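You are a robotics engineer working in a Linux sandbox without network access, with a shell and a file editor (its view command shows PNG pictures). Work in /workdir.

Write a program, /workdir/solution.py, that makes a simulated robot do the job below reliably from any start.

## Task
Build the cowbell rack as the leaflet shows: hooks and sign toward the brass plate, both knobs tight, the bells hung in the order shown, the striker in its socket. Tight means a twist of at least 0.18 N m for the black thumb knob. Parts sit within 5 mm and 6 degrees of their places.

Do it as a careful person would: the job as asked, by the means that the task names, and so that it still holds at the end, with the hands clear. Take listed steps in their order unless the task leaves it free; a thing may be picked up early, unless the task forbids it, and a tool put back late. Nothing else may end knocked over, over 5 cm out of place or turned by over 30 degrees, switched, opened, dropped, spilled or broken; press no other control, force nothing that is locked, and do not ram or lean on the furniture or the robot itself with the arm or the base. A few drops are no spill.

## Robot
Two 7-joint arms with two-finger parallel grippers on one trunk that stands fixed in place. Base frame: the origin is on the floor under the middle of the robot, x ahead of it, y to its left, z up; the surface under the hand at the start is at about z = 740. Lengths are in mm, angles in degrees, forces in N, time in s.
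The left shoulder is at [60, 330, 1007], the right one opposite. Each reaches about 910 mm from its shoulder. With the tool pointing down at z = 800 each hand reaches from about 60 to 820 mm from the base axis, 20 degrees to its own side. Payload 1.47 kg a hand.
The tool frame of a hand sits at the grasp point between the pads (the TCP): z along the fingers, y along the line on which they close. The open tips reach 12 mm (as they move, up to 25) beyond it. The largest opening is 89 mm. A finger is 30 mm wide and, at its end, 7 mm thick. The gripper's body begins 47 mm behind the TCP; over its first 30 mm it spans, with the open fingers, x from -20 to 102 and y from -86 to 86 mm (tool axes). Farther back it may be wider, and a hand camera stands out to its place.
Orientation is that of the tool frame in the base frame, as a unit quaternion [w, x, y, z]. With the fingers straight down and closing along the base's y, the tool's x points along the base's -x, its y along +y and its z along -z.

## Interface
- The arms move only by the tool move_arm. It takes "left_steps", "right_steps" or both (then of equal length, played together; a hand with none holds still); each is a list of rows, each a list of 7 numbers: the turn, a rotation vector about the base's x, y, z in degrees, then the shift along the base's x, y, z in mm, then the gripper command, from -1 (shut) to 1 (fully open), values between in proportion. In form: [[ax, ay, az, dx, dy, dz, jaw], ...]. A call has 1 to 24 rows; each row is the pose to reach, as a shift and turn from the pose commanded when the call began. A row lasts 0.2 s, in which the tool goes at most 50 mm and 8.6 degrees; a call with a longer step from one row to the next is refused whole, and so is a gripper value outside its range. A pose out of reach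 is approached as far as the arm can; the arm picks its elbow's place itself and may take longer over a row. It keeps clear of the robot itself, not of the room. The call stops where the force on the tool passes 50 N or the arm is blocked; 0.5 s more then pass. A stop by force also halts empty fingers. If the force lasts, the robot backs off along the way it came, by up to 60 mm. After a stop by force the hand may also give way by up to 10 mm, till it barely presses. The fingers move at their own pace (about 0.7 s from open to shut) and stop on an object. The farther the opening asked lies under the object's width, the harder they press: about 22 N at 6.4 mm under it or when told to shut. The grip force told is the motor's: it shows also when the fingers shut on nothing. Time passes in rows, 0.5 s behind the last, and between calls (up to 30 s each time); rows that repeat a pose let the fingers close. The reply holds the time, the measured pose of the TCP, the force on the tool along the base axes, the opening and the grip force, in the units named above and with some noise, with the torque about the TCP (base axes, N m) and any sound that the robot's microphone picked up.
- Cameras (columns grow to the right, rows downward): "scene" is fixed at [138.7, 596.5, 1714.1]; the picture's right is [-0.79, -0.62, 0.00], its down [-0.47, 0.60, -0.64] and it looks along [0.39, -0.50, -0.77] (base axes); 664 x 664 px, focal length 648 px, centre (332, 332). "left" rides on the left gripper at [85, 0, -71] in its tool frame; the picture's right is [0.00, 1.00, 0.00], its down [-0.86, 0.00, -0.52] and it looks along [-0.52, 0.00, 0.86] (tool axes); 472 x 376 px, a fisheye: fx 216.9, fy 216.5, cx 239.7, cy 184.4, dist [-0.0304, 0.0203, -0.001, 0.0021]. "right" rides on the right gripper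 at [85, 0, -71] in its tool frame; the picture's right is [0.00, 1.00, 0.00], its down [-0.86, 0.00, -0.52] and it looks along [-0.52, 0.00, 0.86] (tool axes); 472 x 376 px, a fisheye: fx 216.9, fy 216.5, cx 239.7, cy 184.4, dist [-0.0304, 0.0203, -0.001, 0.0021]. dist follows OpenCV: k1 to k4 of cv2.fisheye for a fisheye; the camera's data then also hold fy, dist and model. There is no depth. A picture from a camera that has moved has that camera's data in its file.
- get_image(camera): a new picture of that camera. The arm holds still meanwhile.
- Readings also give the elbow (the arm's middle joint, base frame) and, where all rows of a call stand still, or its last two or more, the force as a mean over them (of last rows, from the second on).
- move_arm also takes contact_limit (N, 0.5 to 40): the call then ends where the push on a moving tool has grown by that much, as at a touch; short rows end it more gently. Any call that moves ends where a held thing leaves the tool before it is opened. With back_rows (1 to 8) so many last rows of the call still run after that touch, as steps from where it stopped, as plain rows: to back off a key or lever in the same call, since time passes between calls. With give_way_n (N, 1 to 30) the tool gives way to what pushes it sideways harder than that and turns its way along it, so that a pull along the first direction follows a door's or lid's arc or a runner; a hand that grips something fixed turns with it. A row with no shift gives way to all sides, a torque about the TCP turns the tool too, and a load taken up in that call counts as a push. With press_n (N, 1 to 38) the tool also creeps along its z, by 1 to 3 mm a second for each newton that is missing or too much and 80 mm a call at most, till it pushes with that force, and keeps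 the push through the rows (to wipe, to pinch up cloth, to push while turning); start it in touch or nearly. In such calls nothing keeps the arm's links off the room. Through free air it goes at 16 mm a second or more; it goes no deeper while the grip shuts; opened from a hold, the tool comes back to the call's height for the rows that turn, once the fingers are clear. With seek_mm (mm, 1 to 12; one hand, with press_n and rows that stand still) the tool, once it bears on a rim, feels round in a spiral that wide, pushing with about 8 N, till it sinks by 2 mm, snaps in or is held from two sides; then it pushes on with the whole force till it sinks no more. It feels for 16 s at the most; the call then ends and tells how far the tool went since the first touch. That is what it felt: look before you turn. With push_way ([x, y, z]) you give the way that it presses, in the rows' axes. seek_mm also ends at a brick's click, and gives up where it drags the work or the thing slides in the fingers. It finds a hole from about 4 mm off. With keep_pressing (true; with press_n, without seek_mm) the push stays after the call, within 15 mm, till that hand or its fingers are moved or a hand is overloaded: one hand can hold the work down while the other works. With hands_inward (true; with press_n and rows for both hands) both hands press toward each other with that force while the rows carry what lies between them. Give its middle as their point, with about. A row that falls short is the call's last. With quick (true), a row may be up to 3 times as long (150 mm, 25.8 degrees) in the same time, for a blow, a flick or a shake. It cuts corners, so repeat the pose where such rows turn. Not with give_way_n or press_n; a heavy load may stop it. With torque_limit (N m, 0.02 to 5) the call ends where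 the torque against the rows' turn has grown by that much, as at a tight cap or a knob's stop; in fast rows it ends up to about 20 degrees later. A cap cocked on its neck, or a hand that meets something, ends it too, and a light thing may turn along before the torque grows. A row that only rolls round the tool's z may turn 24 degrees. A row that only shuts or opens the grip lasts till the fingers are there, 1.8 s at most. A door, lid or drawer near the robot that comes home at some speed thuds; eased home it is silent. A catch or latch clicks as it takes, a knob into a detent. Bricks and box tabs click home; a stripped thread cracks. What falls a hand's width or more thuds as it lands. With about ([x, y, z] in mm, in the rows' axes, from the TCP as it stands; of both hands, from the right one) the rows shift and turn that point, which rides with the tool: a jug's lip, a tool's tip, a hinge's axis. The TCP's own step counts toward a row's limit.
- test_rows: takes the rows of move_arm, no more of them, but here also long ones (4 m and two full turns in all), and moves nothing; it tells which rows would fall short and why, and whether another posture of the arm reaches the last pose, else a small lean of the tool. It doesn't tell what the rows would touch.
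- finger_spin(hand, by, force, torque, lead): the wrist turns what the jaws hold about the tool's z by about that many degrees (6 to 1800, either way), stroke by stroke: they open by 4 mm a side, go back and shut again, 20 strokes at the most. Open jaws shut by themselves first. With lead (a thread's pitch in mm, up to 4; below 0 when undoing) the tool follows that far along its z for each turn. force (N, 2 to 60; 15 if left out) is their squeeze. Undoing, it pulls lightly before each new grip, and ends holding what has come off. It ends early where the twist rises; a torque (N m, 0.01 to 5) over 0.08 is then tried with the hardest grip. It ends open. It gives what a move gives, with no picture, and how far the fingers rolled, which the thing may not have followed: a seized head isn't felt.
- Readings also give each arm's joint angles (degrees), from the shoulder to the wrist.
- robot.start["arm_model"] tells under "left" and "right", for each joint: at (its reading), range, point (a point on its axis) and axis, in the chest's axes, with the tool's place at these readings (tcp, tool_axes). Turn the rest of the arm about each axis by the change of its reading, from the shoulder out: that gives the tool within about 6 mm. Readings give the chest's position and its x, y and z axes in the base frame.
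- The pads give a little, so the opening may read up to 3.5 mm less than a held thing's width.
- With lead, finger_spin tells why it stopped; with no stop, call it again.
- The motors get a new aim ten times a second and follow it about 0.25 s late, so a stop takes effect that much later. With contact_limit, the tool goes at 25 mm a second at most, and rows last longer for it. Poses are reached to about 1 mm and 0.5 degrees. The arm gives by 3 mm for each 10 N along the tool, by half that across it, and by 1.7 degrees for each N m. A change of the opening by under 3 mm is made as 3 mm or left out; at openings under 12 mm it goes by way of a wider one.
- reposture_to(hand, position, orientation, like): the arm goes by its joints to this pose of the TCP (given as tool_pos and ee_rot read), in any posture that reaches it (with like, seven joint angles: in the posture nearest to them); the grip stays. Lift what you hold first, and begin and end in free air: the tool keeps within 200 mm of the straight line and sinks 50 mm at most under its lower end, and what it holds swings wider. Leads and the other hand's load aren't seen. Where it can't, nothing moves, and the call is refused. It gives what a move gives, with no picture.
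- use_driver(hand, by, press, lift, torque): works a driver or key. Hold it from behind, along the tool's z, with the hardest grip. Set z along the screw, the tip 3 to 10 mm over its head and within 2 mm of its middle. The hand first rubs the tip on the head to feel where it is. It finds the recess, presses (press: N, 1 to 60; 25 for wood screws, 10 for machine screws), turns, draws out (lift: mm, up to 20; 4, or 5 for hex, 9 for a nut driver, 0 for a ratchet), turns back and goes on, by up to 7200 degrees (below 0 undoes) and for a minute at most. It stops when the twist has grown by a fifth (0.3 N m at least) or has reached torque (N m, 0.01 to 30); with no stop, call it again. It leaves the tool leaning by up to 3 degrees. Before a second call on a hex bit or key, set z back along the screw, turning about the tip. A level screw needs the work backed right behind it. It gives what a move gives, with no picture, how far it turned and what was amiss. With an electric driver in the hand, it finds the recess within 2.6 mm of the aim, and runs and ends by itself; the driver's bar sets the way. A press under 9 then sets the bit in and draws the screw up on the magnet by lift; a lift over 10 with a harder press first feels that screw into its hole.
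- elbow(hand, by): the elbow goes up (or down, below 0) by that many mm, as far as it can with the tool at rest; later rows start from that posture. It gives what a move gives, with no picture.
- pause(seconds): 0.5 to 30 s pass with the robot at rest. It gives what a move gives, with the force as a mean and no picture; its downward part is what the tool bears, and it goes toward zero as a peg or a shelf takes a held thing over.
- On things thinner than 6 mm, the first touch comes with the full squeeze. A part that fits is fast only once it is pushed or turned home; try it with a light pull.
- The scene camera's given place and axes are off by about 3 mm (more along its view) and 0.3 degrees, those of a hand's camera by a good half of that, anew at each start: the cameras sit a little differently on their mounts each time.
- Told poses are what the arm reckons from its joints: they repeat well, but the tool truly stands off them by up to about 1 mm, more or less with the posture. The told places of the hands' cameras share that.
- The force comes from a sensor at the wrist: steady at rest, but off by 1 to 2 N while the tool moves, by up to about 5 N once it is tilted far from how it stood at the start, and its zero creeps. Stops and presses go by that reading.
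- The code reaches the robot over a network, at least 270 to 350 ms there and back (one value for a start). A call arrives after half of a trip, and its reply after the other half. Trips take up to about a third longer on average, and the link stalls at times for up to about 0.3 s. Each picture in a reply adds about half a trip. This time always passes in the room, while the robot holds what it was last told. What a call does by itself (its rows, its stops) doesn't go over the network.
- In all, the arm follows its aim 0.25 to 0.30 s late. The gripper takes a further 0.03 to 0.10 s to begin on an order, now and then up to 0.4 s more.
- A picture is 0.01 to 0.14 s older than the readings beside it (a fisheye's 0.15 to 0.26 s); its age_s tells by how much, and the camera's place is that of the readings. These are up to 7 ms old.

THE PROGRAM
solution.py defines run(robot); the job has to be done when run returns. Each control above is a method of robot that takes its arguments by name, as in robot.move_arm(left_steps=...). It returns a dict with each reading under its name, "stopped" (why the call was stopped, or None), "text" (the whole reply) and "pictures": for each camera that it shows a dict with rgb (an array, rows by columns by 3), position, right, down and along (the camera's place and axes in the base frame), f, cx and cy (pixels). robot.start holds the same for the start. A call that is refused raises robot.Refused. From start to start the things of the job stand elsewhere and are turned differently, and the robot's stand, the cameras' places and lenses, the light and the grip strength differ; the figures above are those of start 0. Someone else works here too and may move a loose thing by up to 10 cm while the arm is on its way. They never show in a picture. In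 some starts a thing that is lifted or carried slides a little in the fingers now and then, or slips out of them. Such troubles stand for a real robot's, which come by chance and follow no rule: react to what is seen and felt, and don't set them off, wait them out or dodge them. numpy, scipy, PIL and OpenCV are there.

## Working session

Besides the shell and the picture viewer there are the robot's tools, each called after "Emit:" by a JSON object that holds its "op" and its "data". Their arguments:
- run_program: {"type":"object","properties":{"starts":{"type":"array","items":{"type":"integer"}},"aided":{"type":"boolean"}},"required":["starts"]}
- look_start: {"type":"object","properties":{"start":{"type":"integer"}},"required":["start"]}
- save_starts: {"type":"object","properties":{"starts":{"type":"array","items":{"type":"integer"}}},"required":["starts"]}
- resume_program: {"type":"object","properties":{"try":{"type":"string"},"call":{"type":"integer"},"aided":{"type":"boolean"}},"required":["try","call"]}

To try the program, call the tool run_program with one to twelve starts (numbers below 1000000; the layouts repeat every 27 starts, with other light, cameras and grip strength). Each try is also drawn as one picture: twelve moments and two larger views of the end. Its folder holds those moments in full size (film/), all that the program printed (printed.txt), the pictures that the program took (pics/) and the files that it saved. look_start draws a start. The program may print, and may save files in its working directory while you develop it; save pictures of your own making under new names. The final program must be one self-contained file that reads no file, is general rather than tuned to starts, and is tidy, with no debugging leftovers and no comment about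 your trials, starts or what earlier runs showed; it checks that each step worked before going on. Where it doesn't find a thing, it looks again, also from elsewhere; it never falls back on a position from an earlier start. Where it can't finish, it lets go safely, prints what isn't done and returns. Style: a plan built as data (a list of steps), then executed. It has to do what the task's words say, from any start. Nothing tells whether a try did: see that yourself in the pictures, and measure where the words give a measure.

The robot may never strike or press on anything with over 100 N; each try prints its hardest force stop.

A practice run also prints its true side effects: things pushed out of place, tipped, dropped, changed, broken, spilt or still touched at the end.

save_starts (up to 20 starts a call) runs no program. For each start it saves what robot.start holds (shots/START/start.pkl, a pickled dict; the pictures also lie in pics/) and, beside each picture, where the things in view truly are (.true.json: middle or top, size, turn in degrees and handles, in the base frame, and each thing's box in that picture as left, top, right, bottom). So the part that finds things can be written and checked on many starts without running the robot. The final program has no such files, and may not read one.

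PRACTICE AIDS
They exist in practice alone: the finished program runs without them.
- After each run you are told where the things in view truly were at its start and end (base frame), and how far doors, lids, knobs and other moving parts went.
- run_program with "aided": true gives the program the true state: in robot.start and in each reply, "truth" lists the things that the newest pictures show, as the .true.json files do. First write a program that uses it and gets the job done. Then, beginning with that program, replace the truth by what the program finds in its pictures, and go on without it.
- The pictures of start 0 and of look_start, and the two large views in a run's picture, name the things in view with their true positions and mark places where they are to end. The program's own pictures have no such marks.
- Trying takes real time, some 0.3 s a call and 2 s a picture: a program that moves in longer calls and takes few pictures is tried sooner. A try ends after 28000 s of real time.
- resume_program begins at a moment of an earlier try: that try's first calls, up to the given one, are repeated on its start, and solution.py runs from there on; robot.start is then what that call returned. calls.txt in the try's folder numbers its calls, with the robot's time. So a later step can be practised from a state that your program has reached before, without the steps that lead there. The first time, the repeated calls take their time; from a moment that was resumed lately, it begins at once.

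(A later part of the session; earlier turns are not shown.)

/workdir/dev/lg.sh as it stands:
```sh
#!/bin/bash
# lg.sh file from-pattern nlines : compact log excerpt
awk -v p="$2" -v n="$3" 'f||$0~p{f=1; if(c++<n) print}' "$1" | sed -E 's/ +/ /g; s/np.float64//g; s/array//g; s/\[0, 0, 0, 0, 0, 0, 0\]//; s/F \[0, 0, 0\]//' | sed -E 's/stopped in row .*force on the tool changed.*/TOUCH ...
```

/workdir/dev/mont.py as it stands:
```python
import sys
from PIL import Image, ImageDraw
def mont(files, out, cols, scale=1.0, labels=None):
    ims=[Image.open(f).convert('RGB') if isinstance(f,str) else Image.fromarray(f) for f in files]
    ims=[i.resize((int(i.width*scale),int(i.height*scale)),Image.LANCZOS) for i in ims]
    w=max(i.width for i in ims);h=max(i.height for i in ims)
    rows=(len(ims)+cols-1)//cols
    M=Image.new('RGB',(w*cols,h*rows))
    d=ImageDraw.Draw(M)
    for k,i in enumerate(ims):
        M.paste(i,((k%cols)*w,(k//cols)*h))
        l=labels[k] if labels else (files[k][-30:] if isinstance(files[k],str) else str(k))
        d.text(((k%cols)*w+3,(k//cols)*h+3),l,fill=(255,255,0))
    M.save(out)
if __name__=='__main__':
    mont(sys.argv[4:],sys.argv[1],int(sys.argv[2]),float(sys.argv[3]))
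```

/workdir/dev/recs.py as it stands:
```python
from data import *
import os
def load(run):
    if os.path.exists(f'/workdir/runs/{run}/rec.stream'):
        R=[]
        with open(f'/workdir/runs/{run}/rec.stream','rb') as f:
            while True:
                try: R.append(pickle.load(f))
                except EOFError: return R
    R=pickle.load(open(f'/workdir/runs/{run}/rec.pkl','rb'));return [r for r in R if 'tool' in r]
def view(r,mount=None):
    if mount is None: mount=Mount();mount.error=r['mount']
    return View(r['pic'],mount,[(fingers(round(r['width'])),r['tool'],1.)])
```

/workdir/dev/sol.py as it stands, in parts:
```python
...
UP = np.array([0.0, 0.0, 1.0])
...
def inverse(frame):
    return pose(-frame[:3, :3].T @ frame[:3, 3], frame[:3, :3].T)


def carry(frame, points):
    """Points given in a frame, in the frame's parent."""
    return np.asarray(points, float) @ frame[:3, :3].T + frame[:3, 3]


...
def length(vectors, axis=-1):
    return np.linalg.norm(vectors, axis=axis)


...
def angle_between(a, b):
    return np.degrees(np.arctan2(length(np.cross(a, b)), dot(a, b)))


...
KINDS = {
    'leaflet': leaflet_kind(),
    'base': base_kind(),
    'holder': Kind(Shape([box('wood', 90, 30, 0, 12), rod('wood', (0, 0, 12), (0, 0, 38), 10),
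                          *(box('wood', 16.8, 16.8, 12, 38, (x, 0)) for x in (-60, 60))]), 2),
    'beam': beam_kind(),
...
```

View /workdir/v/m.png

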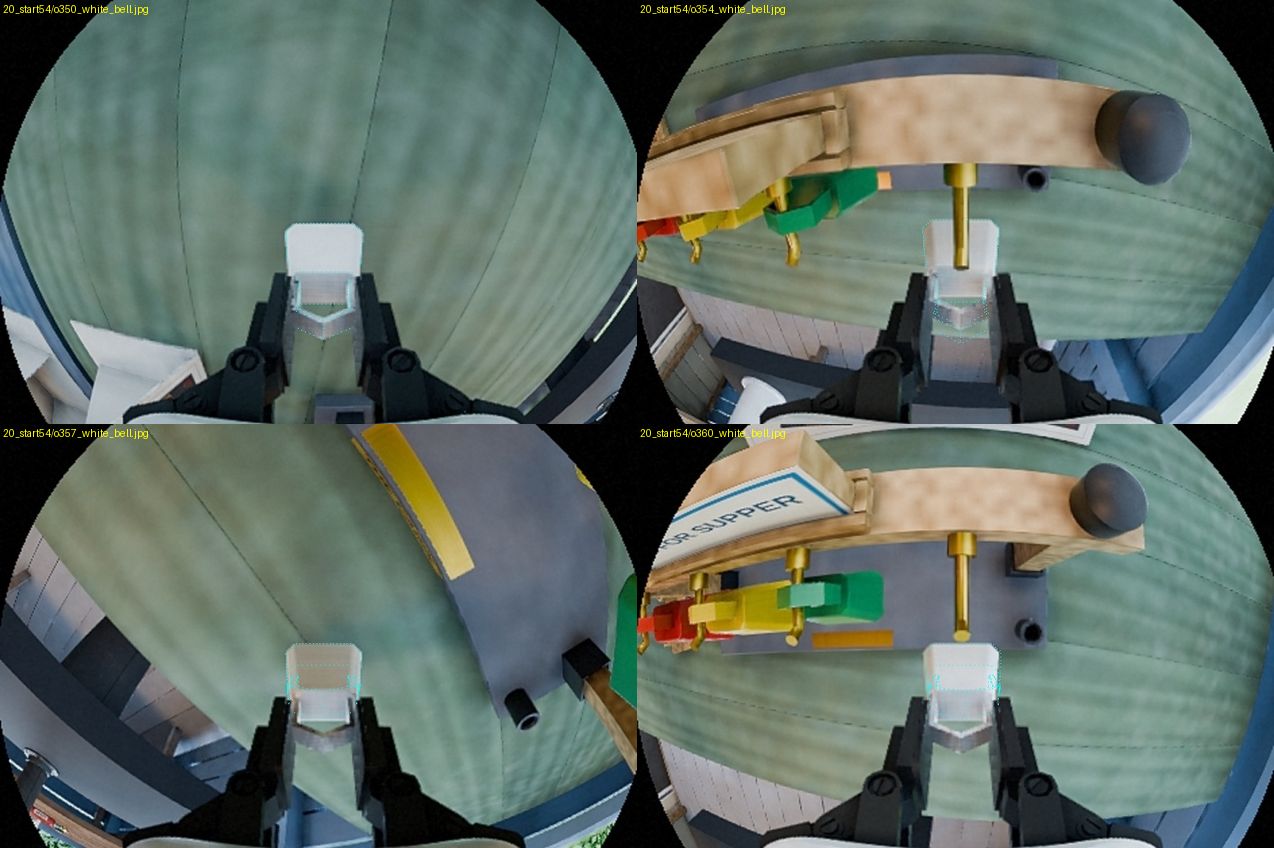

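```bash
cd /workdir; cat dev/data.py | head -40; cat > dev/t_slides.py <<'E'
from recs import *
for s in sys.argv[1:]:
    R=load(s);prev=None
    for r in R:
        if not r['hold'] or not r['truth']: prev=None if not r['hold'] else prev;continue
        n,G=r['hold'];key=n.split()[0] if 'bell' in n else n.split()[-1]
        F=r['tool']@inverse(G);m=carry(F,KINDS[n].shape.middle)
        c=[x for x in r['truth'] if key in x['name'].split()]
        if not c: continue
        x=min(c,key=lambda x:length(m-x['centre']))
        loc=carry(inverse(r['tool']),x['centre']);lean=angle_between(r['tool'][:3,2],-UP)
        if prev and prev[0]==n and (length(loc-prev[1])>1.8):
            print(s[-2:],r['call'],n,'slide',(loc-prev[1]).round(1),'tilt',prev[2],x['tilt'],'lean',round(prev[3]),round(lean),'w',prev[4],r['width'])
        prev=(n,loc,x['tilt'],lean,r['width'])
E
python dev/t_slides.py 020_start{54,55,56,58,61,64,66,69,73,74,75,78}; python - <<'E'
import sys; sys.path.insert(0,'/workdir/dev')
from recs import *
R=load('020_start54'); print(R[40]['truth'][0])
E
```

```text
import sys,pickle,json; sys.path.insert(0,'/workdir/dev')
from sol import *
from mont import mont
np.set_printoptions(suppress=True,precision=2,linewidth=170)
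def tool(r,h): return pose(r[h+'_tool_pos'],Rotation.from_quat(r[h+'_ee_rot'],scalar_first=True).as_matrix())
def views_of(L,mounts=None):
    mounts=mounts or {h:Mount() for h in HANDS}
    return [View(r['pictures'][c],mounts[c],[(fingers(round(r[c+'_grip_width'])),tool(r,c),1.)]) for c,r in L if c!='scene']
def truth_of(items):
    out={};seen=set()
    for t in items:
        key=(t['name'],tuple(t['centre']))
        if key in seen: continue
        seen.add(key);n=t['name']
        k=[k for k in KINDS if k not in out and (k.split()[0] in n.split() if 'bell' in k else k.split()[-1] in n.split())]
        if not k: continue
        F=standing(*t['centre'][:2],t['foot_top_z'][0],t['yaw'])
        out[k[0]]=F@pose((0,21.5,0)) if k[0]=='beam' else F
    if 'holder' not in out and 'striker' in out: out['holder']=out['striker']@standing(0,0,-12,90)
    return out
def draw(v,things,scale=2,gamma=.8,only=None):
    im=cv2.resize(v.lens['rgb'][:315],None,fx=scale,fy=scale,interpolation=cv2.INTER_CUBIC);im=((im/255.)**gamma*255).astype('u1')
    for n,F in things.items():
        if only and n not in only: continue
        e=v.edges(KINDS[n].shape,F,v.frame,screens_of(without(things,n)),2)
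        for u in v.project(e[0],v.frame) if e else []: cv2.circle(im,tuple(np.rint((u+.5)*scale-.5).astype(int)),0,(0,255,255),-1)
    return im
import glob
def layout(s):
    items=[]
    for f in sorted(glob.glob(f'/workdir/shots/{s}/**/*.true.json',recursive=True)+glob.glob(f'/workdir/shots/{s+27}/**/*.true.json',recursive=True)*0):
        j=json.load(open(f));items+=j if isinstance(j,list) else j.get('things',[])
    return truth_of(items)
def world(s):
    T=layout(s)
    FT=pickle.load(open('/workdir/v/fits14.pkl','rb'))
    if 'leaflet' not in T: T['leaflet']=FT[s][0].get('leaflet') if s in FT and 'leaflet' in FT[s][0] else standing(T['base'][0,3]+235,T['base'][1,3],740,-90)
    xs=np.array([f[:2,3] for n,f in T.items() if n!='leaflet']);x0=min(xs[:,0].min()-25,T['base'][0,3]-290);y=T['base'][1,3]
    return T,np.array([(x0,y-660),(x0+710,y+620)])
def world(s):
54 251 sign slide [1.6 1.  0.3] tilt 0 1 lean 10 11 w 12.1 12.1
54 278 red bell slide [-0.8  0.4  8.7] tilt 0 2 lean 10 10 w 27.3 26.9
54 354 white bell slide [1.  0.1 4.6] tilt 0 0 lean 0 0 w 26.9 26.9
55 250 second post slide [ 0.5 -0.6  1.9] tilt 1 1 lean 40 40 w 22.0 22.0
55 276 beam slide [-1.  -0.2  3.3] tilt 0 0 lean 0 0 w 28.0 28.0
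55 322 beam slide [ 1.3 -0.1  4.8] tilt 30 17 lean 0 20 w 28.0 28.0
55 326 beam slide [1.9 1.2 4.4] tilt 17 30 lean 20 0 w 28.0 28.0
55 364 beam slide [-1.4  0.5  7. ] tilt 50 24 lean 40 40 w 28.0 26.0
55 382 beam slide [0.4 1.4 6.4] tilt 17 30 lean 20 0 w 24.0 24.0
58 189 first post slide [-0.1  0.4  2.7] tilt 0 0 lean 10 10 w 22.0 22.0
58 355 second knob slide [2.7 0.4 6.4] tilt 1 1 lean 0 1 w 27.6 27.6
58 523 yellow bell slide [-0.4 -0.4  4.5] tilt 0 1 lean 0 1 w 27.2 26.8
58 575 white bell slide [-0.4 -0.9  3.1] tilt 0 3 lean 0 1 w 26.8 26.8
61 60 white bell slide [-1.1 -0.6  1.4] tilt 0 1 lean 20 19 w 26.5 26.5
61 261 sign slide [-1.7 -0.3 -0.8] tilt 1 0 lean 0 0 w 12.1 12.1
64 312 second knob slide [-0.5  0.3  3.6] tilt 1 1 lean 0 1 w 27.6 27.6
64 457 yellow bell slide [-3.1 -1.1  5. ] tilt 0 1 lean 10 10 w 27.2 26.8
64 484 green bell slide [ 1.4 -1.3  0.7] tilt 1 1 lean 0 1 w 27.2 27.2
66 191 beam slide [-0.7  0.3  7.8] tilt 1 3 lean 7 7 w 28.0 28.0
66 372 red bell slide [-0.3  0.5  1.9] tilt 0 0 lean 20 20 w 26.8 26.8
66 472 striker slide [ 0.2 -2.   3.3] tilt 0 4 lean 10 11 w 23.6 23.6
66 481 striker slide [ 0.4  2.3 -4.5] tilt 2 4 lean 7 6 w 23.6 23.6
66 491 striker slide [-1.4  1.2 -3.8] tilt 3 4 lean 8 8 w 23.6 23.2
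66 500 striker slide [-1.2 -1.7 -4.9] tilt 4 2 lean 9 8 w 23.2 23.2
69 305 yellow bell slide [-1.2 -2.2  0.2] tilt 0 1 lean 10 11 w 26.8 26.8
69 332 green bell slide [ 1.8 -0.6  0.3] tilt 0 0 lean 20 20 w 26.8 26.8
73 130 first knob slide [-0.9  0.6 -2. ] tilt 0 2 lean 40 41 w 27.9 27.6
73 171 first post slide [-0.6  0.   2.6] tilt 0 1 lean 10 10 w 22.0 22.0
73 538 white bell slide [ 2.  -0.2  0.7] tilt 98 96 lean 37 36 w 42.8 41.6
73 557 white bell slide [5.7 1.5 1.3] tilt 98 2 lean 37 60 w 43.2 42.0
74 110 beam slide [-1.9 -0.5  0.4] tilt 0 0 lean 0 0 w 28.1 28.1
74 157 first knob slide [ 0.2 -0.5  3.5] tilt 0 2 lean 0 1 w 27.7 27.7
74 251 red bell slide [-1.6 -0.3 -1. ] tilt 0 1 lean 10 9 w 27.1 27.1
74 277 yellow bell slide [0.2 0.1 3.2] tilt 0 1 lean 0 1 w 26.7 26.7
75 217 first post slide [ 1.5 -0.7 -1.6] tilt 8 7 lean 42 42 w 22.0 22.0
75 226 first post slide [ 1.1 -0.2 -2. ] tilt 6 5 lean 44 45 w 22.0 22.0
75 237 first post slide [ 1.   0.2 -3. ] tilt 2 3 lean 48 48 w 22.0 22.0
75 246 first post slide [ 0.9 -0.1 -2.6] tilt 3 4 lean 48 48 w 22.0 22.0
75 255 first post slide [ 1.7 -0.1 -3. ] tilt 3 4 lean 49 49 w 22.0 22.0
75 264 first post slide [ 1.9  0.6 -2.8] tilt 2 4 lean 51 51 w 22.0 22.0
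75 275 first post slide [ 1.  -0.4 -3.5] tilt 3 4 lean 51 51 w 22.0 22.0
75 586 green bell slide [0.5 0.8 4.8] tilt 0 1 lean 0 1 w 26.8 26.8
{'name': 'slate rack base', 'centre': [653.0, 9.0, 765.0], 'size': [390.0, 125.0, 50.0], 'yaw': -84.0, 'tilt': 0, 'foot_top_z': [740.0, 790.0]}
```

```bash
cd /workdir; dev/lg.sh runs/020_start55/log.txt "slide" 200 175 | grep -vE " hold |straighten|reposture" | awk -F'[][]' '$2<215' | cut -c1-175
```

```text
[28] slide [817. 14.8 740. ] [ 0. 0. -82.2] -> [664. -6.2 740.1] [ 0. 0. -89.8]
[28] ASIDE beam
[28] plan beam right pinch (0, 0, 10) from [559. 62. 768.5 94.9 0. -0. ] to [ 702. -483. 768.5 15. 0. -0. ] 
[34] track beam 1 0.63 [559.7 61.4 740. ] [ 0. -0. 94.8] moved [ 0.7 -0.6 0. ] [ 0. 0. -0.1] | truth d[ 0.9 -0.2 -0.5] yaw 95.0 tilt 0
[36] mv right {'cl': 5} [559.8 61. 768.6] F [0.1, -0.1, 0.0] T [0.02, 0.0, 0.0] w 46.4 
[39] track beam 1 0.67 [560.2 61.8 769.3] [ 0.6 -0.4 94.8] moved [-0. 0.4 -0.5] [0.7 0.1 0.2] | truth d[0.4 0.6 0.3] yaw 95.0 tilt 0
[39] plan beam held right pinch (0, 0, 10) from [560.3 61.3 798.2 94.6 -0.1 0.1] to [ 701.8 -483. 768.9 14.8 -0.2 0.7] 
[44] track beam 1 0.72 [ 701.1 -483.4 770.3] [-0.2 -0.8 15. ] moved [-1. -0.3 0.2] [ 0.1 -0.5 -0.1] | truth d[1.5 0.1 0.1] yaw 15.0 tilt 1
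[46] mv right {'cl': 3} [ 704.4 -482.4 768.8] F [-0.4, 0.1, 0.3] T [0.02, -0.06, 0.02] w 28.0 TOUCH
[49] track beam 1 0.72 [ 702.9 -482.8 740. ] [ 0. -0. 14.9] moved [0.8 0.2 0. ] [ 0. -0. -0.1] | truth d[ 1.6 -0.5 -0.5] yaw 15.0 tilt 0
[49] ASIDE second knob
[49] plan second knob left pinch (0, 0, 9) from [677. 68.4 767.5 -27.5 0. 0. ] to [567. 512. 767.5 15. 0. -0. ] 
[58] track second knob 1 0.79 [676.4 67.9 740. ] [ 0. 0. -27.5] moved [-0.6 -0.5 -0. ] [ 0. -0. -0.] | truth d[1.6 0.1 0. ] yaw -25.0 tilt 0
[60] mv left {'cl': 5} [676.5 68.2 767.8] F [0.3, 0.0, -0.2] T [-0.01, 0.05, 0.02] w 46.0 
[63] track second knob 1 0.90 [675.8 67.7 770.1] [ 0.2 0.4 -27.8] moved [ 0.1 -0.1 0.3] [0.2 0.5 0. ] | truth d[ 1.1 -0.6 -0.1] yaw -25.0 tilt 0
[63] plan second knob held left pinch (0, 0, 9) from [675.7 67.7 797.3 -27.8 0.1 -0.1] to [566.6 511.9 767.2 15. 0.2 -0.6] 
[66] track second knob 1 0.90 [567.8 512.3 770.3] [ 0.2 -1.4 14.8] moved [0.1 0. 0.2] [ 0.3 -1.3 -0. ] | truth d[ 0.5 -0.2 -0.3] yaw 18.0 tilt 1
[68] track second knob 1 0.90 [566.9 511.7 769.6] [-0.3 -0.1 15.1] moved [-0.2 -0. -0.3] [-0. 0. -0.] | truth d[ 1.2 0.3 -0.6] yaw 18.0 tilt 1
[70] mv left {'cl': 3} [567.6 512.4 767.6] F [0.3, 0.2, 0.2] T [-0.01, 0.04, 0.02] w 28.0 TOUCH
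[73] track second knob 1 0.86 [567.6 512.6 740. ] [ 0. 0. 15.] moved [ 0.6 0.6 -0. ] [0. 0. 0.] | truth d[0.4 0.4 0. ] yaw 18.0 tilt 0
[73] ASIDE yellow bell
[73] plan yellow bell right pinch (0, 0, 61.599999999999994) from [ 590.8 -215.7 820.1 73.3 0. -0. ] to [ 687. -293. 820.1 90. -0. 0. ] 
[78] track yellow bell 1 0.84 [ 591.1 -215.9 740. ] [ -0. -0. 163.] moved [ 0.3 -0.3 0. ] [-0. 0. -0.3] | truth d[ 0.9 -0.1 -0.3] yaw -16.0 tilt 0
[80] mv right {'cl': 5} [ 591. -216.1 819.6] F [0.0, -0.3, -0.1] T [0.04, -0.01, -0.01] w 44.8 
[83] track yellow bell 1 0.78 [ 590.4 -216.1 770.4] [ 0.2 0.3 162.8] moved [-0.2 -0.4 0.6] [-0.3 0.2 0.1] | truth d[ 0.5 0. -0.7] yaw -17.0 tilt 0
[83] plan yellow bell held right pinch (0, 0, 61.599999999999994) from [ 590.7 -215.7 849.9 72.8 0.2 -0. ] to [ 687. -292.7 819.6 89.8 0.3 -0.1] 
[86] track yellow bell 1 0.81 [ 686.8 -292.5 770. ] [ -0.3 0.4 -179.8] moved [-0.1 0.3 -0.1] [0.3 0.1 0.1] | truth d[ 0. 0.7 -0.3] yaw 1.0 tilt 0
[88] mv right {'cl': 3} [ 687.3 -292.6 819.9] F [-0.2, 0.1, -0.4] T [0.07, -0.01, -0.01] w 27.2 TOUCH
[91] track yellow bell 1 0.84 [ 687.2 -292.8 740. ] [ -0. -0. -179.5] moved [0.3 0.2 0. ] [-0. 0. 0.5] | truth d[ 0.7 -0.2 -0.3] yaw 1.0 tilt 0
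[91] stroke right [ 822. -159.4 800. 97.8 4.4 -19.5] [-93.8 -12.1]
[95] track base 1 0.72 [817. 14.5 740. ] [ -0. 0.1 -82.1] moved [-0. -0.3 0. ] [-0. 0. 0.1] | truth d[1. 0.6 0. ] yaw -82.0 tilt 0
[96] mv right {'cl': 5} [ 822.1 -159.4 799.6] F [0.1, 0.1, 0.0] T [-0.02, 0.03, -0.01] w 0.0 
[97] mv right {'cl': 25} [ 786.3 -165.2 808.7] F [0.2, -0.2, -0.1] T [0.02, 0.02, 0.0] w 0.0 TOUCH
[99] FIND base
[106] search base 2 0.74 [804.7 11.7 740. ] [ -0. -0. -86.5] | truth d[ 1.3 -0.7 0. ] yaw -86.0 tilt 0
[106] stroke right [ 797.4 -162.9 799.8 93.5 3.4 -14.6] [-69.1 -8.1]
[110] track base 1 0.74 [805.6 11.1 740. ] [ -0. -0. -86.3] moved [ 0.9 -0.6 0. ] [-0. 0. 0.1] | truth d[ 0.4 -0.1 0. ] yaw -86.0 tilt 0
[111] mv right {'cl': 5} [ 797.5 -162.7 799.9] F [0.2, 0.0, 0.3] T [0.01, 0.04, -0.01] w 0.0 
[112] mv right {'cl': 25} [ 741.2 -169.9 808.4] F [0.2, -0.1, 0.2] T [0.0, 0.04, 0.0] w 0.0 TOUCH
[114] FIND base
[121] search base 2 0.76 [781.6 6.6 740. ] [ -0. -0. -94.2] | truth d[ 0.4 -0.6 0. ] yaw -94.0 tilt 0
[121] stroke left [851. 171.1 794.7 -4.2 -5. -24.5] [-75.1 -6.3]
[127] track base 1 0.76 [781.2 6.1 740. ] [ -0. -0. -93.9] moved [-0.4 -0.6 0. ] [-0. 0. 0.2] | truth d[ 0.8 -0.1 0. ] yaw -94.0 tilt 0
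[128] mv left {'cl': 5} [851.1 171.7 794.6] F [1.4, 0.8, -0.5] T [-0.12, 0.16, -0.06] w 0.0 
[129] mv left {'cl': 25} [791.3 172.7 813.4] F [1.2, 0.9, -0.8] T [-0.12, 0.13, -0.07] w 0.0 TOUCH
[131] FIND base
[137] search base 2 0.77 [757.3 6.9 740. ] [ 0. 0. -86.] | truth d[0.7 0.1 0. ] yaw -86.0 tilt 0
[137] stroke right [ 752.2 -167. 799.1 94. 2.3 -9.7] [-71.7 -9. ]
[143] track base 1 0.79 [758.1 7.1 740. ] [ -0. 0. -86.2] moved [0.8 0.2 0. ] [-0. 0. -0.2] | truth d[-0.1 -0.1 -0. ] yaw -86.0 tilt 0
[144] mv right {'cl': 5} [ 752.6 -167.5 798.6] F [0.4, -0.2, 0.1] T [0.04, 0.07, 0.01] w 0.0 
[145] mv right {'cl': 25} [ 716.2 -171.5 807.7] F [0.6, -0.2, 0.0] T [0.03, 0.09, 0.01] w 0.0 TOUCH
[147] FIND base
[153] search base 2 0.80 [744.2 4.4 740. ] [ -0. 0. -90.5] | truth d[ 0.8 -0.4 0. ] yaw -90.0 tilt 0
[153] stroke left [803.2 173.3 794.4 -0.5 -4.3 -19.5] [-53.4 -6.2]
[159] track base 1 0.79 [743.7 3.6 740. ] [ -0. 0. -90.2] moved [-0.5 -0.8 -0. ] [-0. 0. 0.2] | truth d[1.3 0.4 0. ] yaw -90.0 tilt 0
[160] mv left {'cl': 5} [802.9 173.1 794.1] F [1.2, 1.0, -0.3] T [-0.15, 0.16, -0.05] w 0.0 
[161] mv left {'cl': 25} [760.4 172.8 808.6] F [16.0, 3.4, 10.8] T [-0.09, 0.02, 0.03] w 0.0 
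[163] FIND base
[169] search base 2 0.78 [727.8 4.6 740. ] [ 0. 0. -84.9] | truth d[1.2 0.4 0. ] yaw -85.0 tilt 0
[169] stroke right [ 730.9 -168.9 797. 5.1 0. -0. ] [-77.8 -11.1]
[174] track base 1 0.76 [727.5 4.7 740. ] [ 0. 0. -85.] moved [-0.3 0.1 0. ] [-0. 0. -0.1] | truth d[1.5 0.3 0. ] yaw -85.0 tilt 0
[175] mv right {'cl': 5} [ 731. -169.3 797.2] F [0.2, -0.3, 0.2] T [0.06, 0.02, 0.0] w 0.0 
[176] mv right {'cl': 25} [ 657. -184.2 800.2] F [5.5, -4.2, 1.6] T [0.0, -0.1, 0.04] w 0.0 
[178] FIND base
[184] search base 2 0.79 [695.2 -2.6 740. ] [ 0. 0. -95.8] | truth d[0.8 0.6 0. ] yaw -96.0 tilt 0
[184] stroke left [769.9 159.3 793.5 -5.8 -3.6 -14.6] [-53.8 -2.2]
[190] track base 1 0.77 [694.9 -2.4 740. ] [ 0. -0. -95.7] moved [-0.3 0.2 0. ] [-0. 0. 0.1] | truth d[1.1 0.4 0. ] yaw -96.0 tilt 0
[191] mv left {'cl': 5} [769.8 159.3 793.2] F [0.6, 0.5, -0.2] T [-0.08, 0.09, -0.02] w 0.0 
[192] mv left {'cl': 25} [751.1 160.7 801.6] F [1.0, 0.6, -0.3] T [-0.08, 0.14, -0.03] w 0.0 TOUCH
[194] FIND base
[200] search base 2 0.79 [688.6 -1. 740. ] [ 0. 0. -93.4] | truth d[ 0.4 -0. 0. ] yaw -93.0 tilt 0
[200] stroke left [756.3 164.2 793.6 -3.4 -3.6 -14.6] [-40. -4.7]
[204] track base 1 0.76 [687.8 -1.5 740. ] [ -0. 0. -93.3] moved [-0.9 -0.5 0. ] [-0. 0. 0.] | truth d[1.2 0.5 0. ] yaw -93.0 tilt 0
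[205] mv left {'cl': 5} [756.4 164.5 793.6] F [0.7, 0.5, -0.1] T [-0.07, 0.11, -0.01] w 0.0 
[206] mv left {'cl': 25} [725.7 164.1 804.2] F [13.5, 3.2, 6.9] T [-0.05, 0.01, -0.01] w 0.0 
[208] FIND base
[214] search base 2 0.79 [676.8 -0.1 740. ] [ 0. 0. -89.6] | truth d[1.2 0.1 0. ] yaw -90.0 tilt 0
[214] STEP first post
[214] plan first post left pinch (0, 0, 128) from [683.3 354.2 890. 14.7 0. -0. ] to [697.9 168. 898. 0.4 0. 0. ] 
```

```bash
cd /workdir; dev/lg.sh runs/020_start55/log.txt "STEP beam" 200 185 | grep -vE " hold |straighten|reposture" | awk -F'[][]' '$2<410' | cut -c1-185;  dev/lg.sh runs/020_start55/log.txt "STEP second knob" 60 185 | grep -E "TROUBLE|FIND|search|plan|STEP"
```

```text
[261] STEP beam
[261] plan beam right pinch (0, 0, 10) from [ 702.9 -482.8 768.5 14.9 0. -0. ] to [537. -33. 768.5 90. 0. -0. ] RELAY
[266] track beam 1 0.74 [ 703. -483.1 740. ] [ 0. -0. 14.9] moved [ 0.1 -0.3 0. ] [ 0. -0. -0.] | truth d[ 1.5 -0.2 -0.5] yaw 15.0 tilt 0
[268] mv right {'cl': 5} [ 703.1 -483.2 768.2] F [0.2, -0.2, -0.3] T [0.05, 0.02, 0.0] w 46.0 
[271] track beam 1 0.77 [ 703.2 -483.2 769.8] [ 0.2 0.1 14.7] moved [-0. -0. 0.] [-0. 0.1 0. ] | truth d[ 2.3 0. -0.3] yaw 15.0 tilt 0
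[271] plan beam held right pinch (0, 0, 10) from [ 703.3 -483.3 798.3 14.7 0.2 0. ] to [537. -33. 768.5 90. 0.1 -0. ] RELAY
[276] track beam 1 0.65 [537.2 -32.2 766.6] [ 0.5 -0.5 90.1] moved [-0. 0.9 -3.4] [ 0.6 -0. -0. ] | truth d[ 0.3 0.3 -0.1] yaw 90.0 tilt 0
[278] track beam 1 0.66 [536.7 -32.8 770.3] [ 0. -0.3 90.1] moved [-0. 0.4 0.4] [-0.1 -0. 0.1] | truth d[0.9 0.8 0.1] yaw 90.0 tilt 0
[280] mv right {'cl': 3} [537.5 -34.6 771.4] F [0.0, -0.2, -1.9] T [0.04, -0.01, -0.01] w 28.0 TOUCH
[283] track beam 1 0.64 [537.7 -32.9 740. ] [ 0. -0. 90.] moved [0.7 0.1 0. ] [0. 0. 0.] | truth d[ 0.9 -0.1 -0.5] yaw 90.0 tilt 0
[283] misfit beam 68.00 [ 32.4 -139.8 -0. ] [ 0. -0. 179.6]
[283] plan beam right pinch (0, 0, 10) from [537.7 -30.2 772.7 90. -30. -0. ] to [699.2 -2.2 942.7 -89.6 30. 0.2] 
[285] track beam 1 0.63 [537.5 -33.1 740. ] [ 0. -0. 89.9] moved [-0.2 -0.2 0. ] [ 0. -0. -0.1] | truth d[ 1.1 0.1 -0.5] yaw 90.0 tilt 0
[287] mv right {'cl': 5} [537.8 -30.5 773.1] F [-0.3, -0.4, -0.5] T [0.02, -0.05, 0.04] w 45.6 
[290] track beam 1 0.59 [537.9 -32.8 769.9] [ 0. -0.3 89.7] moved [ 0. -0.4 -0.1] [0.1 0. 0.1] | truth d[ 0.7 -0.1 -0.4] yaw 90.0 tilt 0
[290] plan beam held right pinch (0, 0, 10) from [537.8 -29.7 802.7 89.6 -29.9 0. ] to [699.2 -2.8 942.8 -89.7 30.1 0.2] 
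[295] track beam 1 0.69 [634.1 0.4 954.3] [ 0.1 -0.1 -89.6] moved [-0.1 0.7 0.1] [ 0. -0. -0.1] | truth d[ 0.4 -1.2 0.3] yaw -89.0 tilt 0
[295] track base 1 0.05 [676.4 -0.3 740. ] [ -0. 0. -89.7] moved [-0.8 -0.8 -0. ] [-0. 0. -0.1] | truth d[1.6 0.3 0. ] yaw -90.0 tilt 0
[295] TROUBLE the base is not where it was [(([634.2, -3.5, 987. ]), [49.7, 35.2, -41.8, 78.8, 54.8, 73.5, 87.9], 28.0)] 
[295] FIND base
[302] search base 2 0.08 [1190.4 -538.6 740. ] [ -0. 0. -128.6] | truth d[-512.4 538.6 -0. ] yaw -90.0 tilt 0
[302] search base 2 0.08 [1190.4 -538.6 740. ] [ -0. 0. -128.6] | truth d[-512.4 538.6 -0. ] yaw -90.0 tilt 0
[329] search base 10 0.29 [676.5 0.4 740. ] [ -0. -0. -89.6] | truth d[ 1.5 -0.4 0. ] yaw -90.0 tilt 0
[334] search base 12 0.38 [676.7 0.4 740. ] [ -0. -0. -89.6] | truth d[ 1.3 -0.4 0. ] yaw -90.0 tilt 0
[334] TROUBLE the base is not to be found [(([543.2, -16.4, 836.5]), [59.3, 21.7, -26.4, 123.2, -72.8, 14.1, -94.3], 28.0)] 
[334] FIND base
[340] search base 2 0.55 [676.6 0.6 740. ] [ 0. 0. -89.6] | truth d[ 1.4 -0.6 0. ] yaw -90.0 tilt 0
[348] search base 4 0.46 [677. 0.6 740. ] [ -0. 0. -89.7] | truth d[ 1. -0.6 0. ] yaw -90.0 tilt 0
[385] search base 14 0.43 [676.7 0.5 740. ] [ -0. 0. -89.6] | truth d[ 1.3 -0.5 0. ] yaw -90.0 tilt 0
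[392] search base 16 0.45 [676.8 0.4 740. ] [ -0. 0. -89.6] | truth d[ 1.2 -0.4 0. ] yaw -90.0 tilt 0
[392] plan beam held right pinch (0, 0, 10) from [681.6 31.4 985.6 19.9 -0. -19.8] to [698.9 -2.8 942.8 -89.7 30.1 0.2] 
[395] track beam 1 0.71 [634. 10. 934.2] [ -1.5 -1.1 -89.9] moved [ -0.2 10. -19.3] [-1.7 0.2 -0.4] | truth d[ 0.4 -0.3 -0.8] yaw -90.0 tilt 1
[395] track base 1 0.11 [676.6 0. 740. ] [ -0. 0. -89.6] moved [-0.2 -0.4 -0. ] [-0. 0. 0.] | truth d[ 1.4 -0. 0. ] yaw -90.0 tilt 0
[395] TROUBLE the beam has slid in the fingers [(([634.3, -2.7, 986.3]), [40.4, 31.7, -27.0, 79.3, 46.3, 69.0, 91.2], 24.0)] 
[395] plan beam held right pinch (0, 0, 10) from [634.3 -2.7 986.3 -89.6 30.1 0.4] to [699. -13.7 961.8 -89.1 31.8 0.2] 
[397] track beam 1 0.72 [633.3 0.3 953.3] [ -0.2 -0. -89.5] moved [-0.1 0.4 -0.5] [-0.1 -0. -0.1] | truth d[ 0.2 -0.1 -0.9] yaw -89.0 tilt 0
[397] track base 1 0.82 [676.6 0.1 740. ] [ -0. 0. -89.7] moved [-0.1 -0.4 -0. ] [-0. 0. -0.1] | truth d[ 1.4 -0.1 0. ] yaw -90.0 tilt 0
[399] mv right {'cl': 3} [ 700.8 -15.4 1005.7] F [0.0, 0.8, -2.0] T [-0.08, -0.01, -0.05] w 24.0 
[400] mv right {'cl': 3} [700.9 -15.2 980.8] F [0.0, 0.8, -1.8] T [-0.09, -0.02, -0.04] w 24.0 
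[401] mv right {'cl': 6} [700.9 -14.5 962.7] F [-0.6, 0.6, 3.7] T [-0.06, 0.08, -0.02] w 24.0 
[404] misfit beam 0.25 [ 0.9 22.6 170. ] [0. 0. 0.]
[409] misfit beam 0.51 [ 1.2 23.5 170.9] [ 0.5 -0.1 -0.2]
[409] inspect beam True 0.76 | truth d[ 0.1 -0.3 -1.2] yaw -90.0 tilt 0
[409] STEP first knob
[409] plan first knob left pinch (0, 0, 9) from [496.2 291. 767.5 -2.5 -0. 0. ] to [699.9 167.3 955.5 -14.8 0. 0. ] 
[435] STEP second knob
[435] plan second knob left pinch (0, 0, 9) from [567.6 512.6 767.5 15. 0. 0. ] to [552. 12. 767.5 -60. 0. -0. ] RELAY
[445] plan second knob held left pinch (0, 0, 9) from [566.6 512.7 797.4 14.9 0.2 0.1] to [551.9 12.2 767.1 -60. 0.6 0.4] RELAY
[454] plan second knob right pinch (0, 0, 9) from [551.9 12.5 767.5 45. 0. 0. ] to [ 702. -167.4 955.5 15.5 -0. -0. ] 
[461] TROUBLE the second knob is not where it was [(([551.5, 12.4, 804.4]), [26.0, 35.9, 10.7, 95.2, -8.2, 49.6, -5.0], 45.6)] 
[461] FIND second knob
[468] search second knob 2 0.80 [553.2 -61.8 740. ] [-0. 0. 13.9] | truth d[ 1.8 -0.2 0. ] yaw -49.0 tilt 0
[468] plan second knob right pinch (0, 0, 9) from [553.2 -61.8 767.5 43.9 -0. 0. ] to [ 702. -167.4 955.5 15.5 -0. -0. ] 
[478] plan second knob held right pinch (0, 0, 9) from [553.3 -62.3 797.6 44.2 0.2 -0.2] to [ 702.3 -167.3 956. 15.5 0. -0.2] 
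[493] STEP sign
[493] plan sign left pinch (0, 0, 34) from [660.3 473.7 784. 30.1 0. 0. ] to [627. 502. 784. 90. 0. -0.] RELAY
[503] plan sign held left pinch (0, 0, 34) from [659.5 472. 813.8 30.1 -0.1 -0. ] to [627. 502.4 785.2 90. -0.4 -0.1] RELAY
[510] plan sign left pinch (0, 0, 34) from [626.2 493.3 790. 90. 30. 0. ] to [700. 10.6 978. -89.8 -30. -0.1] 
[517] plan sign held left pinch (0, 0, 34) from [626. 492.8 820. 90.2 30. 0.2] to [699.9 11.6 976.9 -89.7 -33. -0.2] 
[518] TROUBLE a part slipped out of the left hand [(([627.2, 467. , 858.5]), [18.3, 29.0, -27.9, 104.1, -16.2, 46.8, 75.8], 0.0)] 
[518] FIND sign
[524] search sign 2 0.89 [623. 489.8 740. ] [ 0. 0. 84.1] | truth d[1. 0.2 0. ] yaw 84.0 tilt 0
[524] plan sign left pinch (0, 0, 34) from [622.1 480.6 790. 84.1 29.8 -3.1] to [700. 10.6 978. -89.8 -30. -0.1] 
```

```bash
cd /workdir; python dev/mont.py v/m.png 2 0.9 runs/020_start55/o295_base* runs/020_start55/o395_base* runs/020_start55/o397_base* runs/020_start55/o295_beam*; sed -n 90,170p src/45_search.py
```

```text
        points = cells + carry(rest, shape.core)
        picked = [view.pick(gains, view.project(points, view.frame)) for view, gains in zip(views, evidence)]
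        gains = sum(values[:, np.unique(shape.skin[2])].max(1) for values in picked) / (1 + sum(picked)[:, -1])
        cells = cells[np.argsort(-gains)[:np.clip(np.sum(gains > 0.1), 20, 900)]]
    frames = likeliest(views, evidence, shape, pose(cells[:, None], turn(np.outer(yaws, UP))).reshape(-1, 4, 4) @ rest)
    if name != 'leaflet':
        core = pose(carry(frames[0], shape.core))
        frames.append(core @ standing(0, 0, 0, 180) @ inverse(core) @ frames[0])
    guesses = [Guess(name, frame) for frame in frames]
    for spread in (1, 0.5):
        nudges = RANDOM[:80] * spread * spacing * np.array([1, 1, 0, 0, 0, 60 / shape.radius])
        guesses = [Guess(name, ranked(views, evidence, shape, guess.moved(nudges))[0]) for guess in guesses]
    return guesses


def leaning_guesses(views, evidence, name, frame):
    """The likeliest poses of a thing that leans on something, somewhere near this pose."""
    shape = KINDS[name].shape
    for spread in (3, 2, 1, 0.5):
        near = Guess(name, frame).moved(RANDOM * LOOSE * spread)
        lowest = (near[:, 2] @ np.c_[shape.corners, np.ones(len(shape.corners))].T).min(1)
        frames = likeliest(views, evidence, shape, shifted(near, (TABLE - lowest).clip(0)[:, None] * UP))
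        frame = frames[0]
    return [Guess(name, frame, LOOSE) for frame in frames]


def search(views, name, others, table, care):
    """Looks for a thing all over the table and the base, on one side after another, and then in other places.

    Without care, the first clear find will do; with a care of 2, it also looks for the thing leaning.
    """
    kind, evidence, best, tried = KINDS[name], [view.evidence(others, table) for view in views], (None, -1.0), []
    spacing = np.clip(kind.shape.radius / 16, 4, 7 if kind.pinches else 12)
    cells = grid(table, spacing)
    if 'base' in others:
        cells[:, 2] += PLATE * (inside(PLATE_BOUNDS, carry(inverse(others['base']), cells)) > 0)
    if 'leaflet' in others:
        cells = cells[inside(((-215, -100), (215, 300)), carry(inverse(others['leaflet']), cells)) < 0]
    for _ in range(3):
        for rest in kind.rests:
            guesses = resting_guesses(views, evidence, name, rest, cells, spacing)
            guesses = [guess for guess in guesses if sunk(name, guess.frame, others) < 0.2] or guesses[:1]
            frame, score = found = best_fit(views, guesses, others)
            frame, score = best_of(found, best_fit(views, [Guess(name, frame)], others))
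            score *= np.clip(1.5 - 5 * sunk(name, frame, others), 0.1, 1)
            best = (frame, score) if score > best[1] + 0.02 else best
            tried.append(frame)
            if score > SURE + 0.1 and not care:
                return best
        if best[1] > SURE + 0.04:
            return best
        for frame in tried:
            cells = cells[length((cells - carry(frame, kind.shape.core))[:, :2]) > 30 + kind.shape.radius / 3]
    for frame in tried[:len(kind.rests)] if care > 1 and kind.pinches else ():
        frame, score = best_fit(views, leaning_guesses(views, evidence, name, frame), others)
        best = (frame, score) if score > best[1] + 0.06 and sunk(name, frame, others) < 0.1 else best
    return best


def grid(bounds, spacing):
    """Points in a rectangle at the table's height."""
    x, y = np.meshgrid(*(np.arange(low, high, spacing) for low, high in np.transpose(bounds)))
    return np.c_[x.ravel(), y.ravel(), np.full(x.size, TABLE)]


def table_bounds(views):
    """The least and the greatest x and y at which the views show the table."""
    cells = grid(((240, -900), (1200, 900)), 5)
    found, sought = np.zeros((2, len(cells)))
    for view in views:
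        pixels = view.project(cells, view.frame)
        seen = view.pick(view.clear, pixels) & (length(cells - view.frame[:3, 3]) < 750)
        found, sought = found + seen * view.pick(view.colours, pixels, LAYER['table']), sought + seen
    bare = cells[found > 0.6 * sought, :2]
    if len(bare) < 5000:
        raise Trouble('the table is not in sight')
    return np.percentile(bare, (0.5, 99.5), 0) + [[-3], [3]]
```

View /workdir/v/m.png

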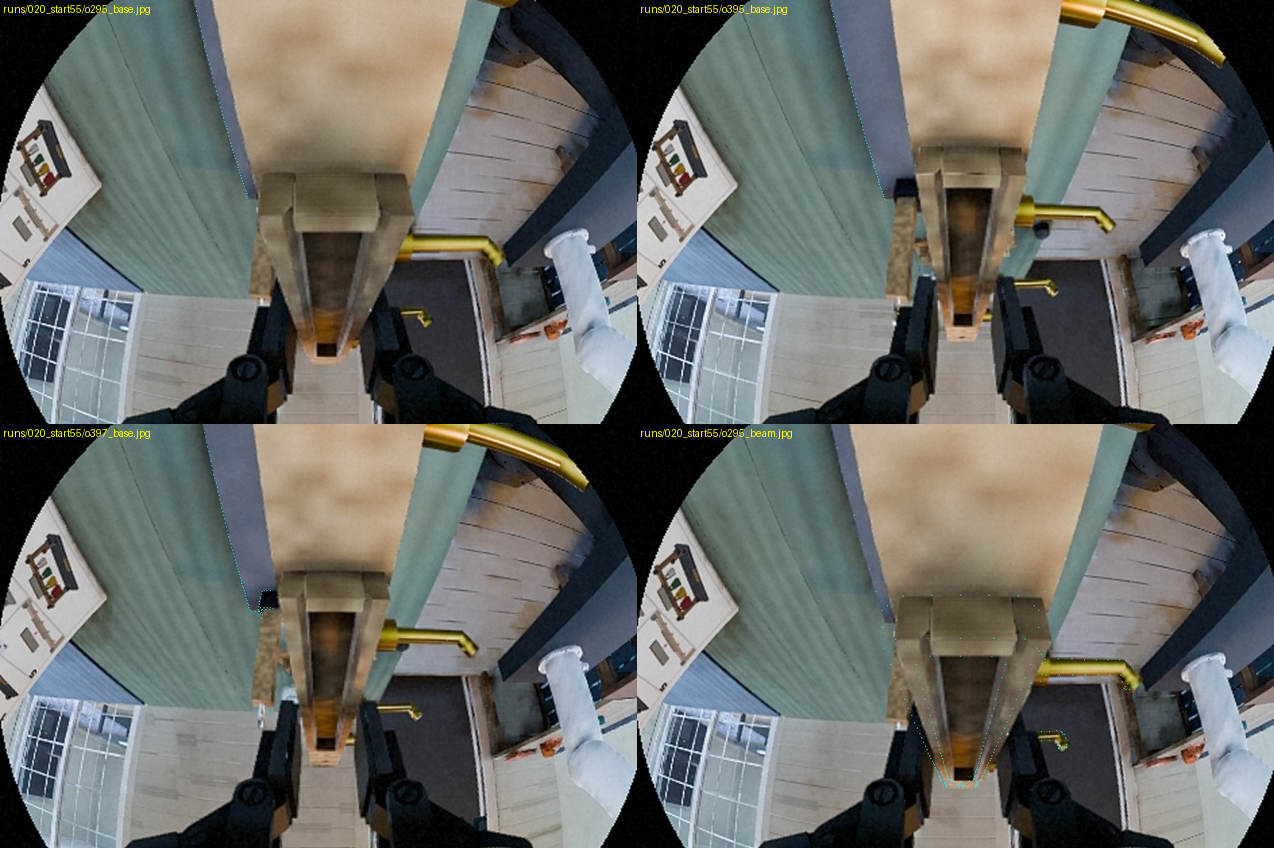

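```bash
cd /workdir; cat > dev/lx.sh <<'E'
#!/bin/bash
# lx.sh start from to [grep-pattern] [width]
dev/lg.sh runs/$1/log.txt "" 100000 300 | awk -F'[][]' -v a=$2 -v b=$3 '$2>=a && $2<=b' | grep -E "${4:-.}" | grep -vE "straighten|reposture" | sed -E 's/ mount \[.*//; s/\[\(\(.*//; s/pinch \(0, 0, ([0-9]+)[.0-9]*\)/p\1/; s/\.0\b//g; s/\. / /g; s/\.\]/]/g; s/\[ /[/g; s/-0\b /0 /g; s/truth //g' | cut -c1-${5:-170}
E
chmod +x dev/lx.sh; dev/lx.sh 020_start58 340 386 "TROUBLE|hold|plan|FIND|mv|spin|search"; echo; dev/lx.sh 020_start58 430 494 "TROUBLE|hold|plan|FIND|search"; echo; dev/lx.sh 020_start58 515 538 "TROUBLE|hold|plan|FIND|search";  dev/lx.sh 020_start58 600 660 "TROUBLE|hold|plan|FIND|search|inspect|misfit str|STEP"
```

```text
[340] mv right {'cl': 3} [559 -438.4 767.7] F [-0.3, -0.3, 0.1] T [0.06, -0.02, 0.02] w 27.6 TOUCH
[343] plan second knob right p9 from [558.3 -438.5 767.5 -15 0 0 ] to [705.6 -330.3 955.5 -3.6 0 0 ] 
[346] mv right {'cl': 5} [558.9 -438.5 767.5] F [0, -0.3, -0.7] T [0.06, 0.02, 0.01] w 45.6 
[349] hold second knob | d[2.7 -0.7 1.4] yaw -151 tilt 0
[349] plan second knob held right p9 from [558.8 -438.7 797.6 -14.9 0 -0.1] to [707.3 -330.4 956.9 -3.6 0 0.5] 
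[352] hold second knob | d[2.6 0.5 2.2] yaw -140 tilt 1 beam | d[0.3 0.8 -0.5] yaw -78 tilt 0
[352] TROUBLE the second knob has slid in the fingers 
[352] plan second knob held right p9 from [707 -330.7 981.6 -3.7 0.1 0.3] to [559.7 -438.7 769.8 -15 0.3 0.9] RELAY
[355] hold second knob | d[1 0.1 1.2] yaw -150 tilt 1
[355] TROUBLE the second knob has slid in the fingers 
[355] plan second knob held right p9 from [559.7 -438.6 800.1 -14.8 0.1 1.1] to [555.3 -431.5 774.4 -75 -11.1 -3 ] RELAY
[357] hold second knob | d[0.8 -0.4 2.4] yaw 151 tilt 11
[359] hold second knob | d[0.7 -1 1.3] yaw 150 tilt 7
[361] hold second knob | d[1.3 -0.7 1.7] yaw 150 tilt 5
[363] mv right {'cl': 3} [556.7 -435.3 774.3] F [0.2, -0.2, -0.3] T [0.04, 0.02, 0.02] w 27.6 TOUCH
[366] plan second knob right p9 from [556.5 -439.7 767.5 -15 0 0 ] to [705.1 -330.2 955.4 -3.5 0 0 ] 
[369] mv right {'cl': 5} [556.5 -440 767.8] F [-0.1, -0.4, -0.5] T [0.07, 0.01, 0.02] w 45.6 
[372] hold second knob | d[2.6 0 1.5] yaw 150 tilt 0
[372] plan second knob held right p9 from [556.5 -440.3 797.7 -15.1 0 -0.1] to [706.6 -330.3 957.1 -3.5 0.1 1 ] 
[375] hold second knob | d[2.8 0.3 2.2] yaw 161 tilt 1 beam | d[0 0.7 -0.5] yaw -78 tilt 0
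[377] mv right {'cl': 4} [705.5 -329.8 961.7] F [-0.2, -0.2, -0.1] T [0.03, 0, 0.02] w 27.6 TOUCH
[378] finger_spin right {'by': 1080, 'force': 20, 'lead': 1, 'torque': 0.25} [707 -331.1 959.9] F [-0.4, -0.2, -0.9] T [0.05, -0.04, 0.01] w 41.6 {'fingers rolled': 1060,
[379] finger_spin right {'by': 1080, 'force': 20, 'lead': 1, 'torque': 0.25} [704.8 -330 957.7] F [-0.4, -0.4, -0.9] T [0.08, -0.05, 0.02] w 41.6 {'fingers rolled': 900, 
[380] finger_spin right {'by': 1080, 'force': 20, 'lead': 1, 'torque': 0.25} [704.5 -330.4 957.5] F [-0.3, -0.4, -0.7] T [0.07, -0.03, 0.02] w 41.6 the twist at the wrist
[386] plan sign left p34 from [665.4 367.4 784 -0.9 0 0 ] to [527 87 784 0 0 -0] RELAY

[430] plan red bell right p39 from [622.3 -537.5 774.4 -59.6 -2.2 -1.3] to [506.4 77.4 774.4 30 1.3 -2.3] RELAY
[439] hold red bell | d[0.7 -0.6 2 ] yaw -150 tilt 98
[439] plan red bell held right p39 from [621.7 -538.4 804.1 -59.7 -2.1 -1.6] to [507.4 78 775.7 30.1 2.1 -3.4] RELAY
[444] hold red bell | d[1.2 0.5 1.6] yaw -60 tilt 96
[449] plan red bell left p39 from [512.4 81.6 774.9 30 -18.7 32.4] to [594 -68.1 885.2 11.6 12.1 -58.8] 
[463] hold red bell | d[1 0 0.2] yaw -60 tilt 98
[463] plan red bell held left p39 from [512.7 82.1 805.2 29.9 -18.5 32.1] to [593.8 -68.2 885.7 11.7 12 -59.3] 
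[465] TROUBLE a part slipped out of the left hand 
[465] FIND red bell
[471] search red bell 2 0.79 [437.8 -9 761 ] [-1.9 -134.4 118.1] | d[0.4 0.2 0.3] yaw -2 tilt 98
[471] plan red bell left p39 from [436.4 -59.4 770.6 -91.6 37.4 -1.1] to [597.4 -67.4 891.3 11.6 12.1 -58.8] 
[479] hold red bell | d[-0.2 -0.3 -0.7] yaw -2 tilt 98
[479] plan red bell held left p39 from [436 -59.2 800.9 -91.6 37.4 -1 ] to [598.2 -67.2 891.6 11.5 12 -58.7] 
[483] hold red bell | d[1.1 0.1 0 ] yaw 101 tilt 0 beam | d[0.2 -0.5 -0.5] yaw -78 tilt 0
[494] plan yellow bell right p61 from [445.8 -355.5 820.1 -14.3 0 0 ] to [628.5 -137.1 929 11.9 0 0 ] 

[520] hold yellow bell | d[1.8 0.4 1.7] yaw 90 tilt 0
[520] plan yellow bell held right p61 from [477.8 -442.4 849.9 0.5 0 0 ] to [631.1 -136.5 930.8 12 -0.2 1.2] 
[523] hold yellow bell | d[2 1.2 -1.9] yaw 102 tilt 1 beam | d[0.4 0.2 -0.5] yaw -78 tilt 0
[523] TROUBLE the yellow bell has slid in the fingers 
[523] plan yellow bell held right p61 from [590.3 -145.5 943.4 11.9 -0.2 1.1] to [624.3 -137.8 931.7 11.9 1.6 -7.6] 
[525] hold yellow bell | d[0.6 0.2 2 ] yaw 102 tilt 8 beam | d[0.8 -0.2 -0.5] yaw -78 tilt 0
[525] TROUBLE the yellow bell has slid in the fingers 
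[525] plan yellow bell held right p61 from [583.1 -146.2 944.7 11.9 1.5 -7.8] to [628.9 -136.4 935.2 11.7 -0.1 0.2] 
[527] hold yellow bell | d[2.3 0.6 2.2] yaw 102 tilt 0 beam | d[0.4 0 -0.5] yaw -78 tilt 0
[538] plan green bell right p55 from [533.1 -347.5 814.3 68.4 0 0 ] to [642.3 -209.2 929 11.6 0 0 ] 
[601] hold striker | d[0.7 1.1 2.4] yaw -92 tilt 0 base | d[0.2 0.4 0 ] yaw -79 tilt 0
[606] misfit striker 0.00 [173.1 -43.8 20 ] [0 0 -44.4]
[612] misfit striker 0.14 [173.8 -44.4 20 ] [-0.3 -0.7 -44.5]
[612] inspect striker True 0.79 | d[0.2 0.2 0.1] yaw -92 tilt 0
[612] STEP review
[617] inspect first knob True 0.56 | d[-1.3 -0.4 0.8] yaw 114 tilt 0
[617] inspect second knob True 0.60 | d[-1.5 0.1 0.2] yaw 150 tilt 0
[617] inspect sign True 0.71 | d[0.5 -0.2 -0.2] yaw -78 tilt 0
[617] inspect red bell True 0.72 | d[0.4 -0.4 0 ] yaw 102 tilt 0
[617] inspect yellow bell True 0.76 | d[0.3 0 -0.6] yaw 102 tilt 0
[617] inspect green bell True 0.61 | d[-0.1 0.1 -0.2] yaw 102 tilt 0
[617] inspect white bell True 0.53 | d[0.4 0 -0.9] yaw 102 tilt 0
[617] misfit striker 1.06 [165.2 -42 20.9] [0 -0.4 -44.2]
[617] inspect striker False 0.03 | d[-0.3 0.2 -0.7] yaw -92 tilt 0
[617] STEP striker
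[617] misfit striker 1.06 [165.2 -42 20.9] [0 -0.4 -44.2]
[621] inspect striker False 0.21 | d[-0.3 0.2 -0.7] yaw -92 tilt 0
[621] TROUBLE the striker is not where it was 
[621] FIND striker
[628] search striker 2 0.79 [640.8 -347.8 760 ] [0 0 3.3] | d[0.2 -0.2 0 ] yaw -92 tilt 0
[628] misfit striker 0.88 [164.5 -42.4 19.6] [0 0 81.8]
[635] inspect striker False 0.17 | d[0.2 -0.2 1.1] yaw -92 tilt 0
[635] misfit striker 2.99 [179 -42.2 22.5] [-6.1 -7.7 81.6]
[635] TROUBLE no hand can bring the striker to its place 
[635] FIND striker
[641] search striker 2 0.78 [640.5 -348.1 760 ] [0 0 -167.7] | d[0.5 0.1 0 ] yaw -92 tilt 0
[641] misfit striker 0.96 [164.7 -42.7 19.6] [0 0 -89.1]
[649] inspect striker False 0.00 | d[0.4 0.2 6.2] yaw -92 tilt 0
[649] TROUBLE the striker is not where it was 
[649] FIND striker
```

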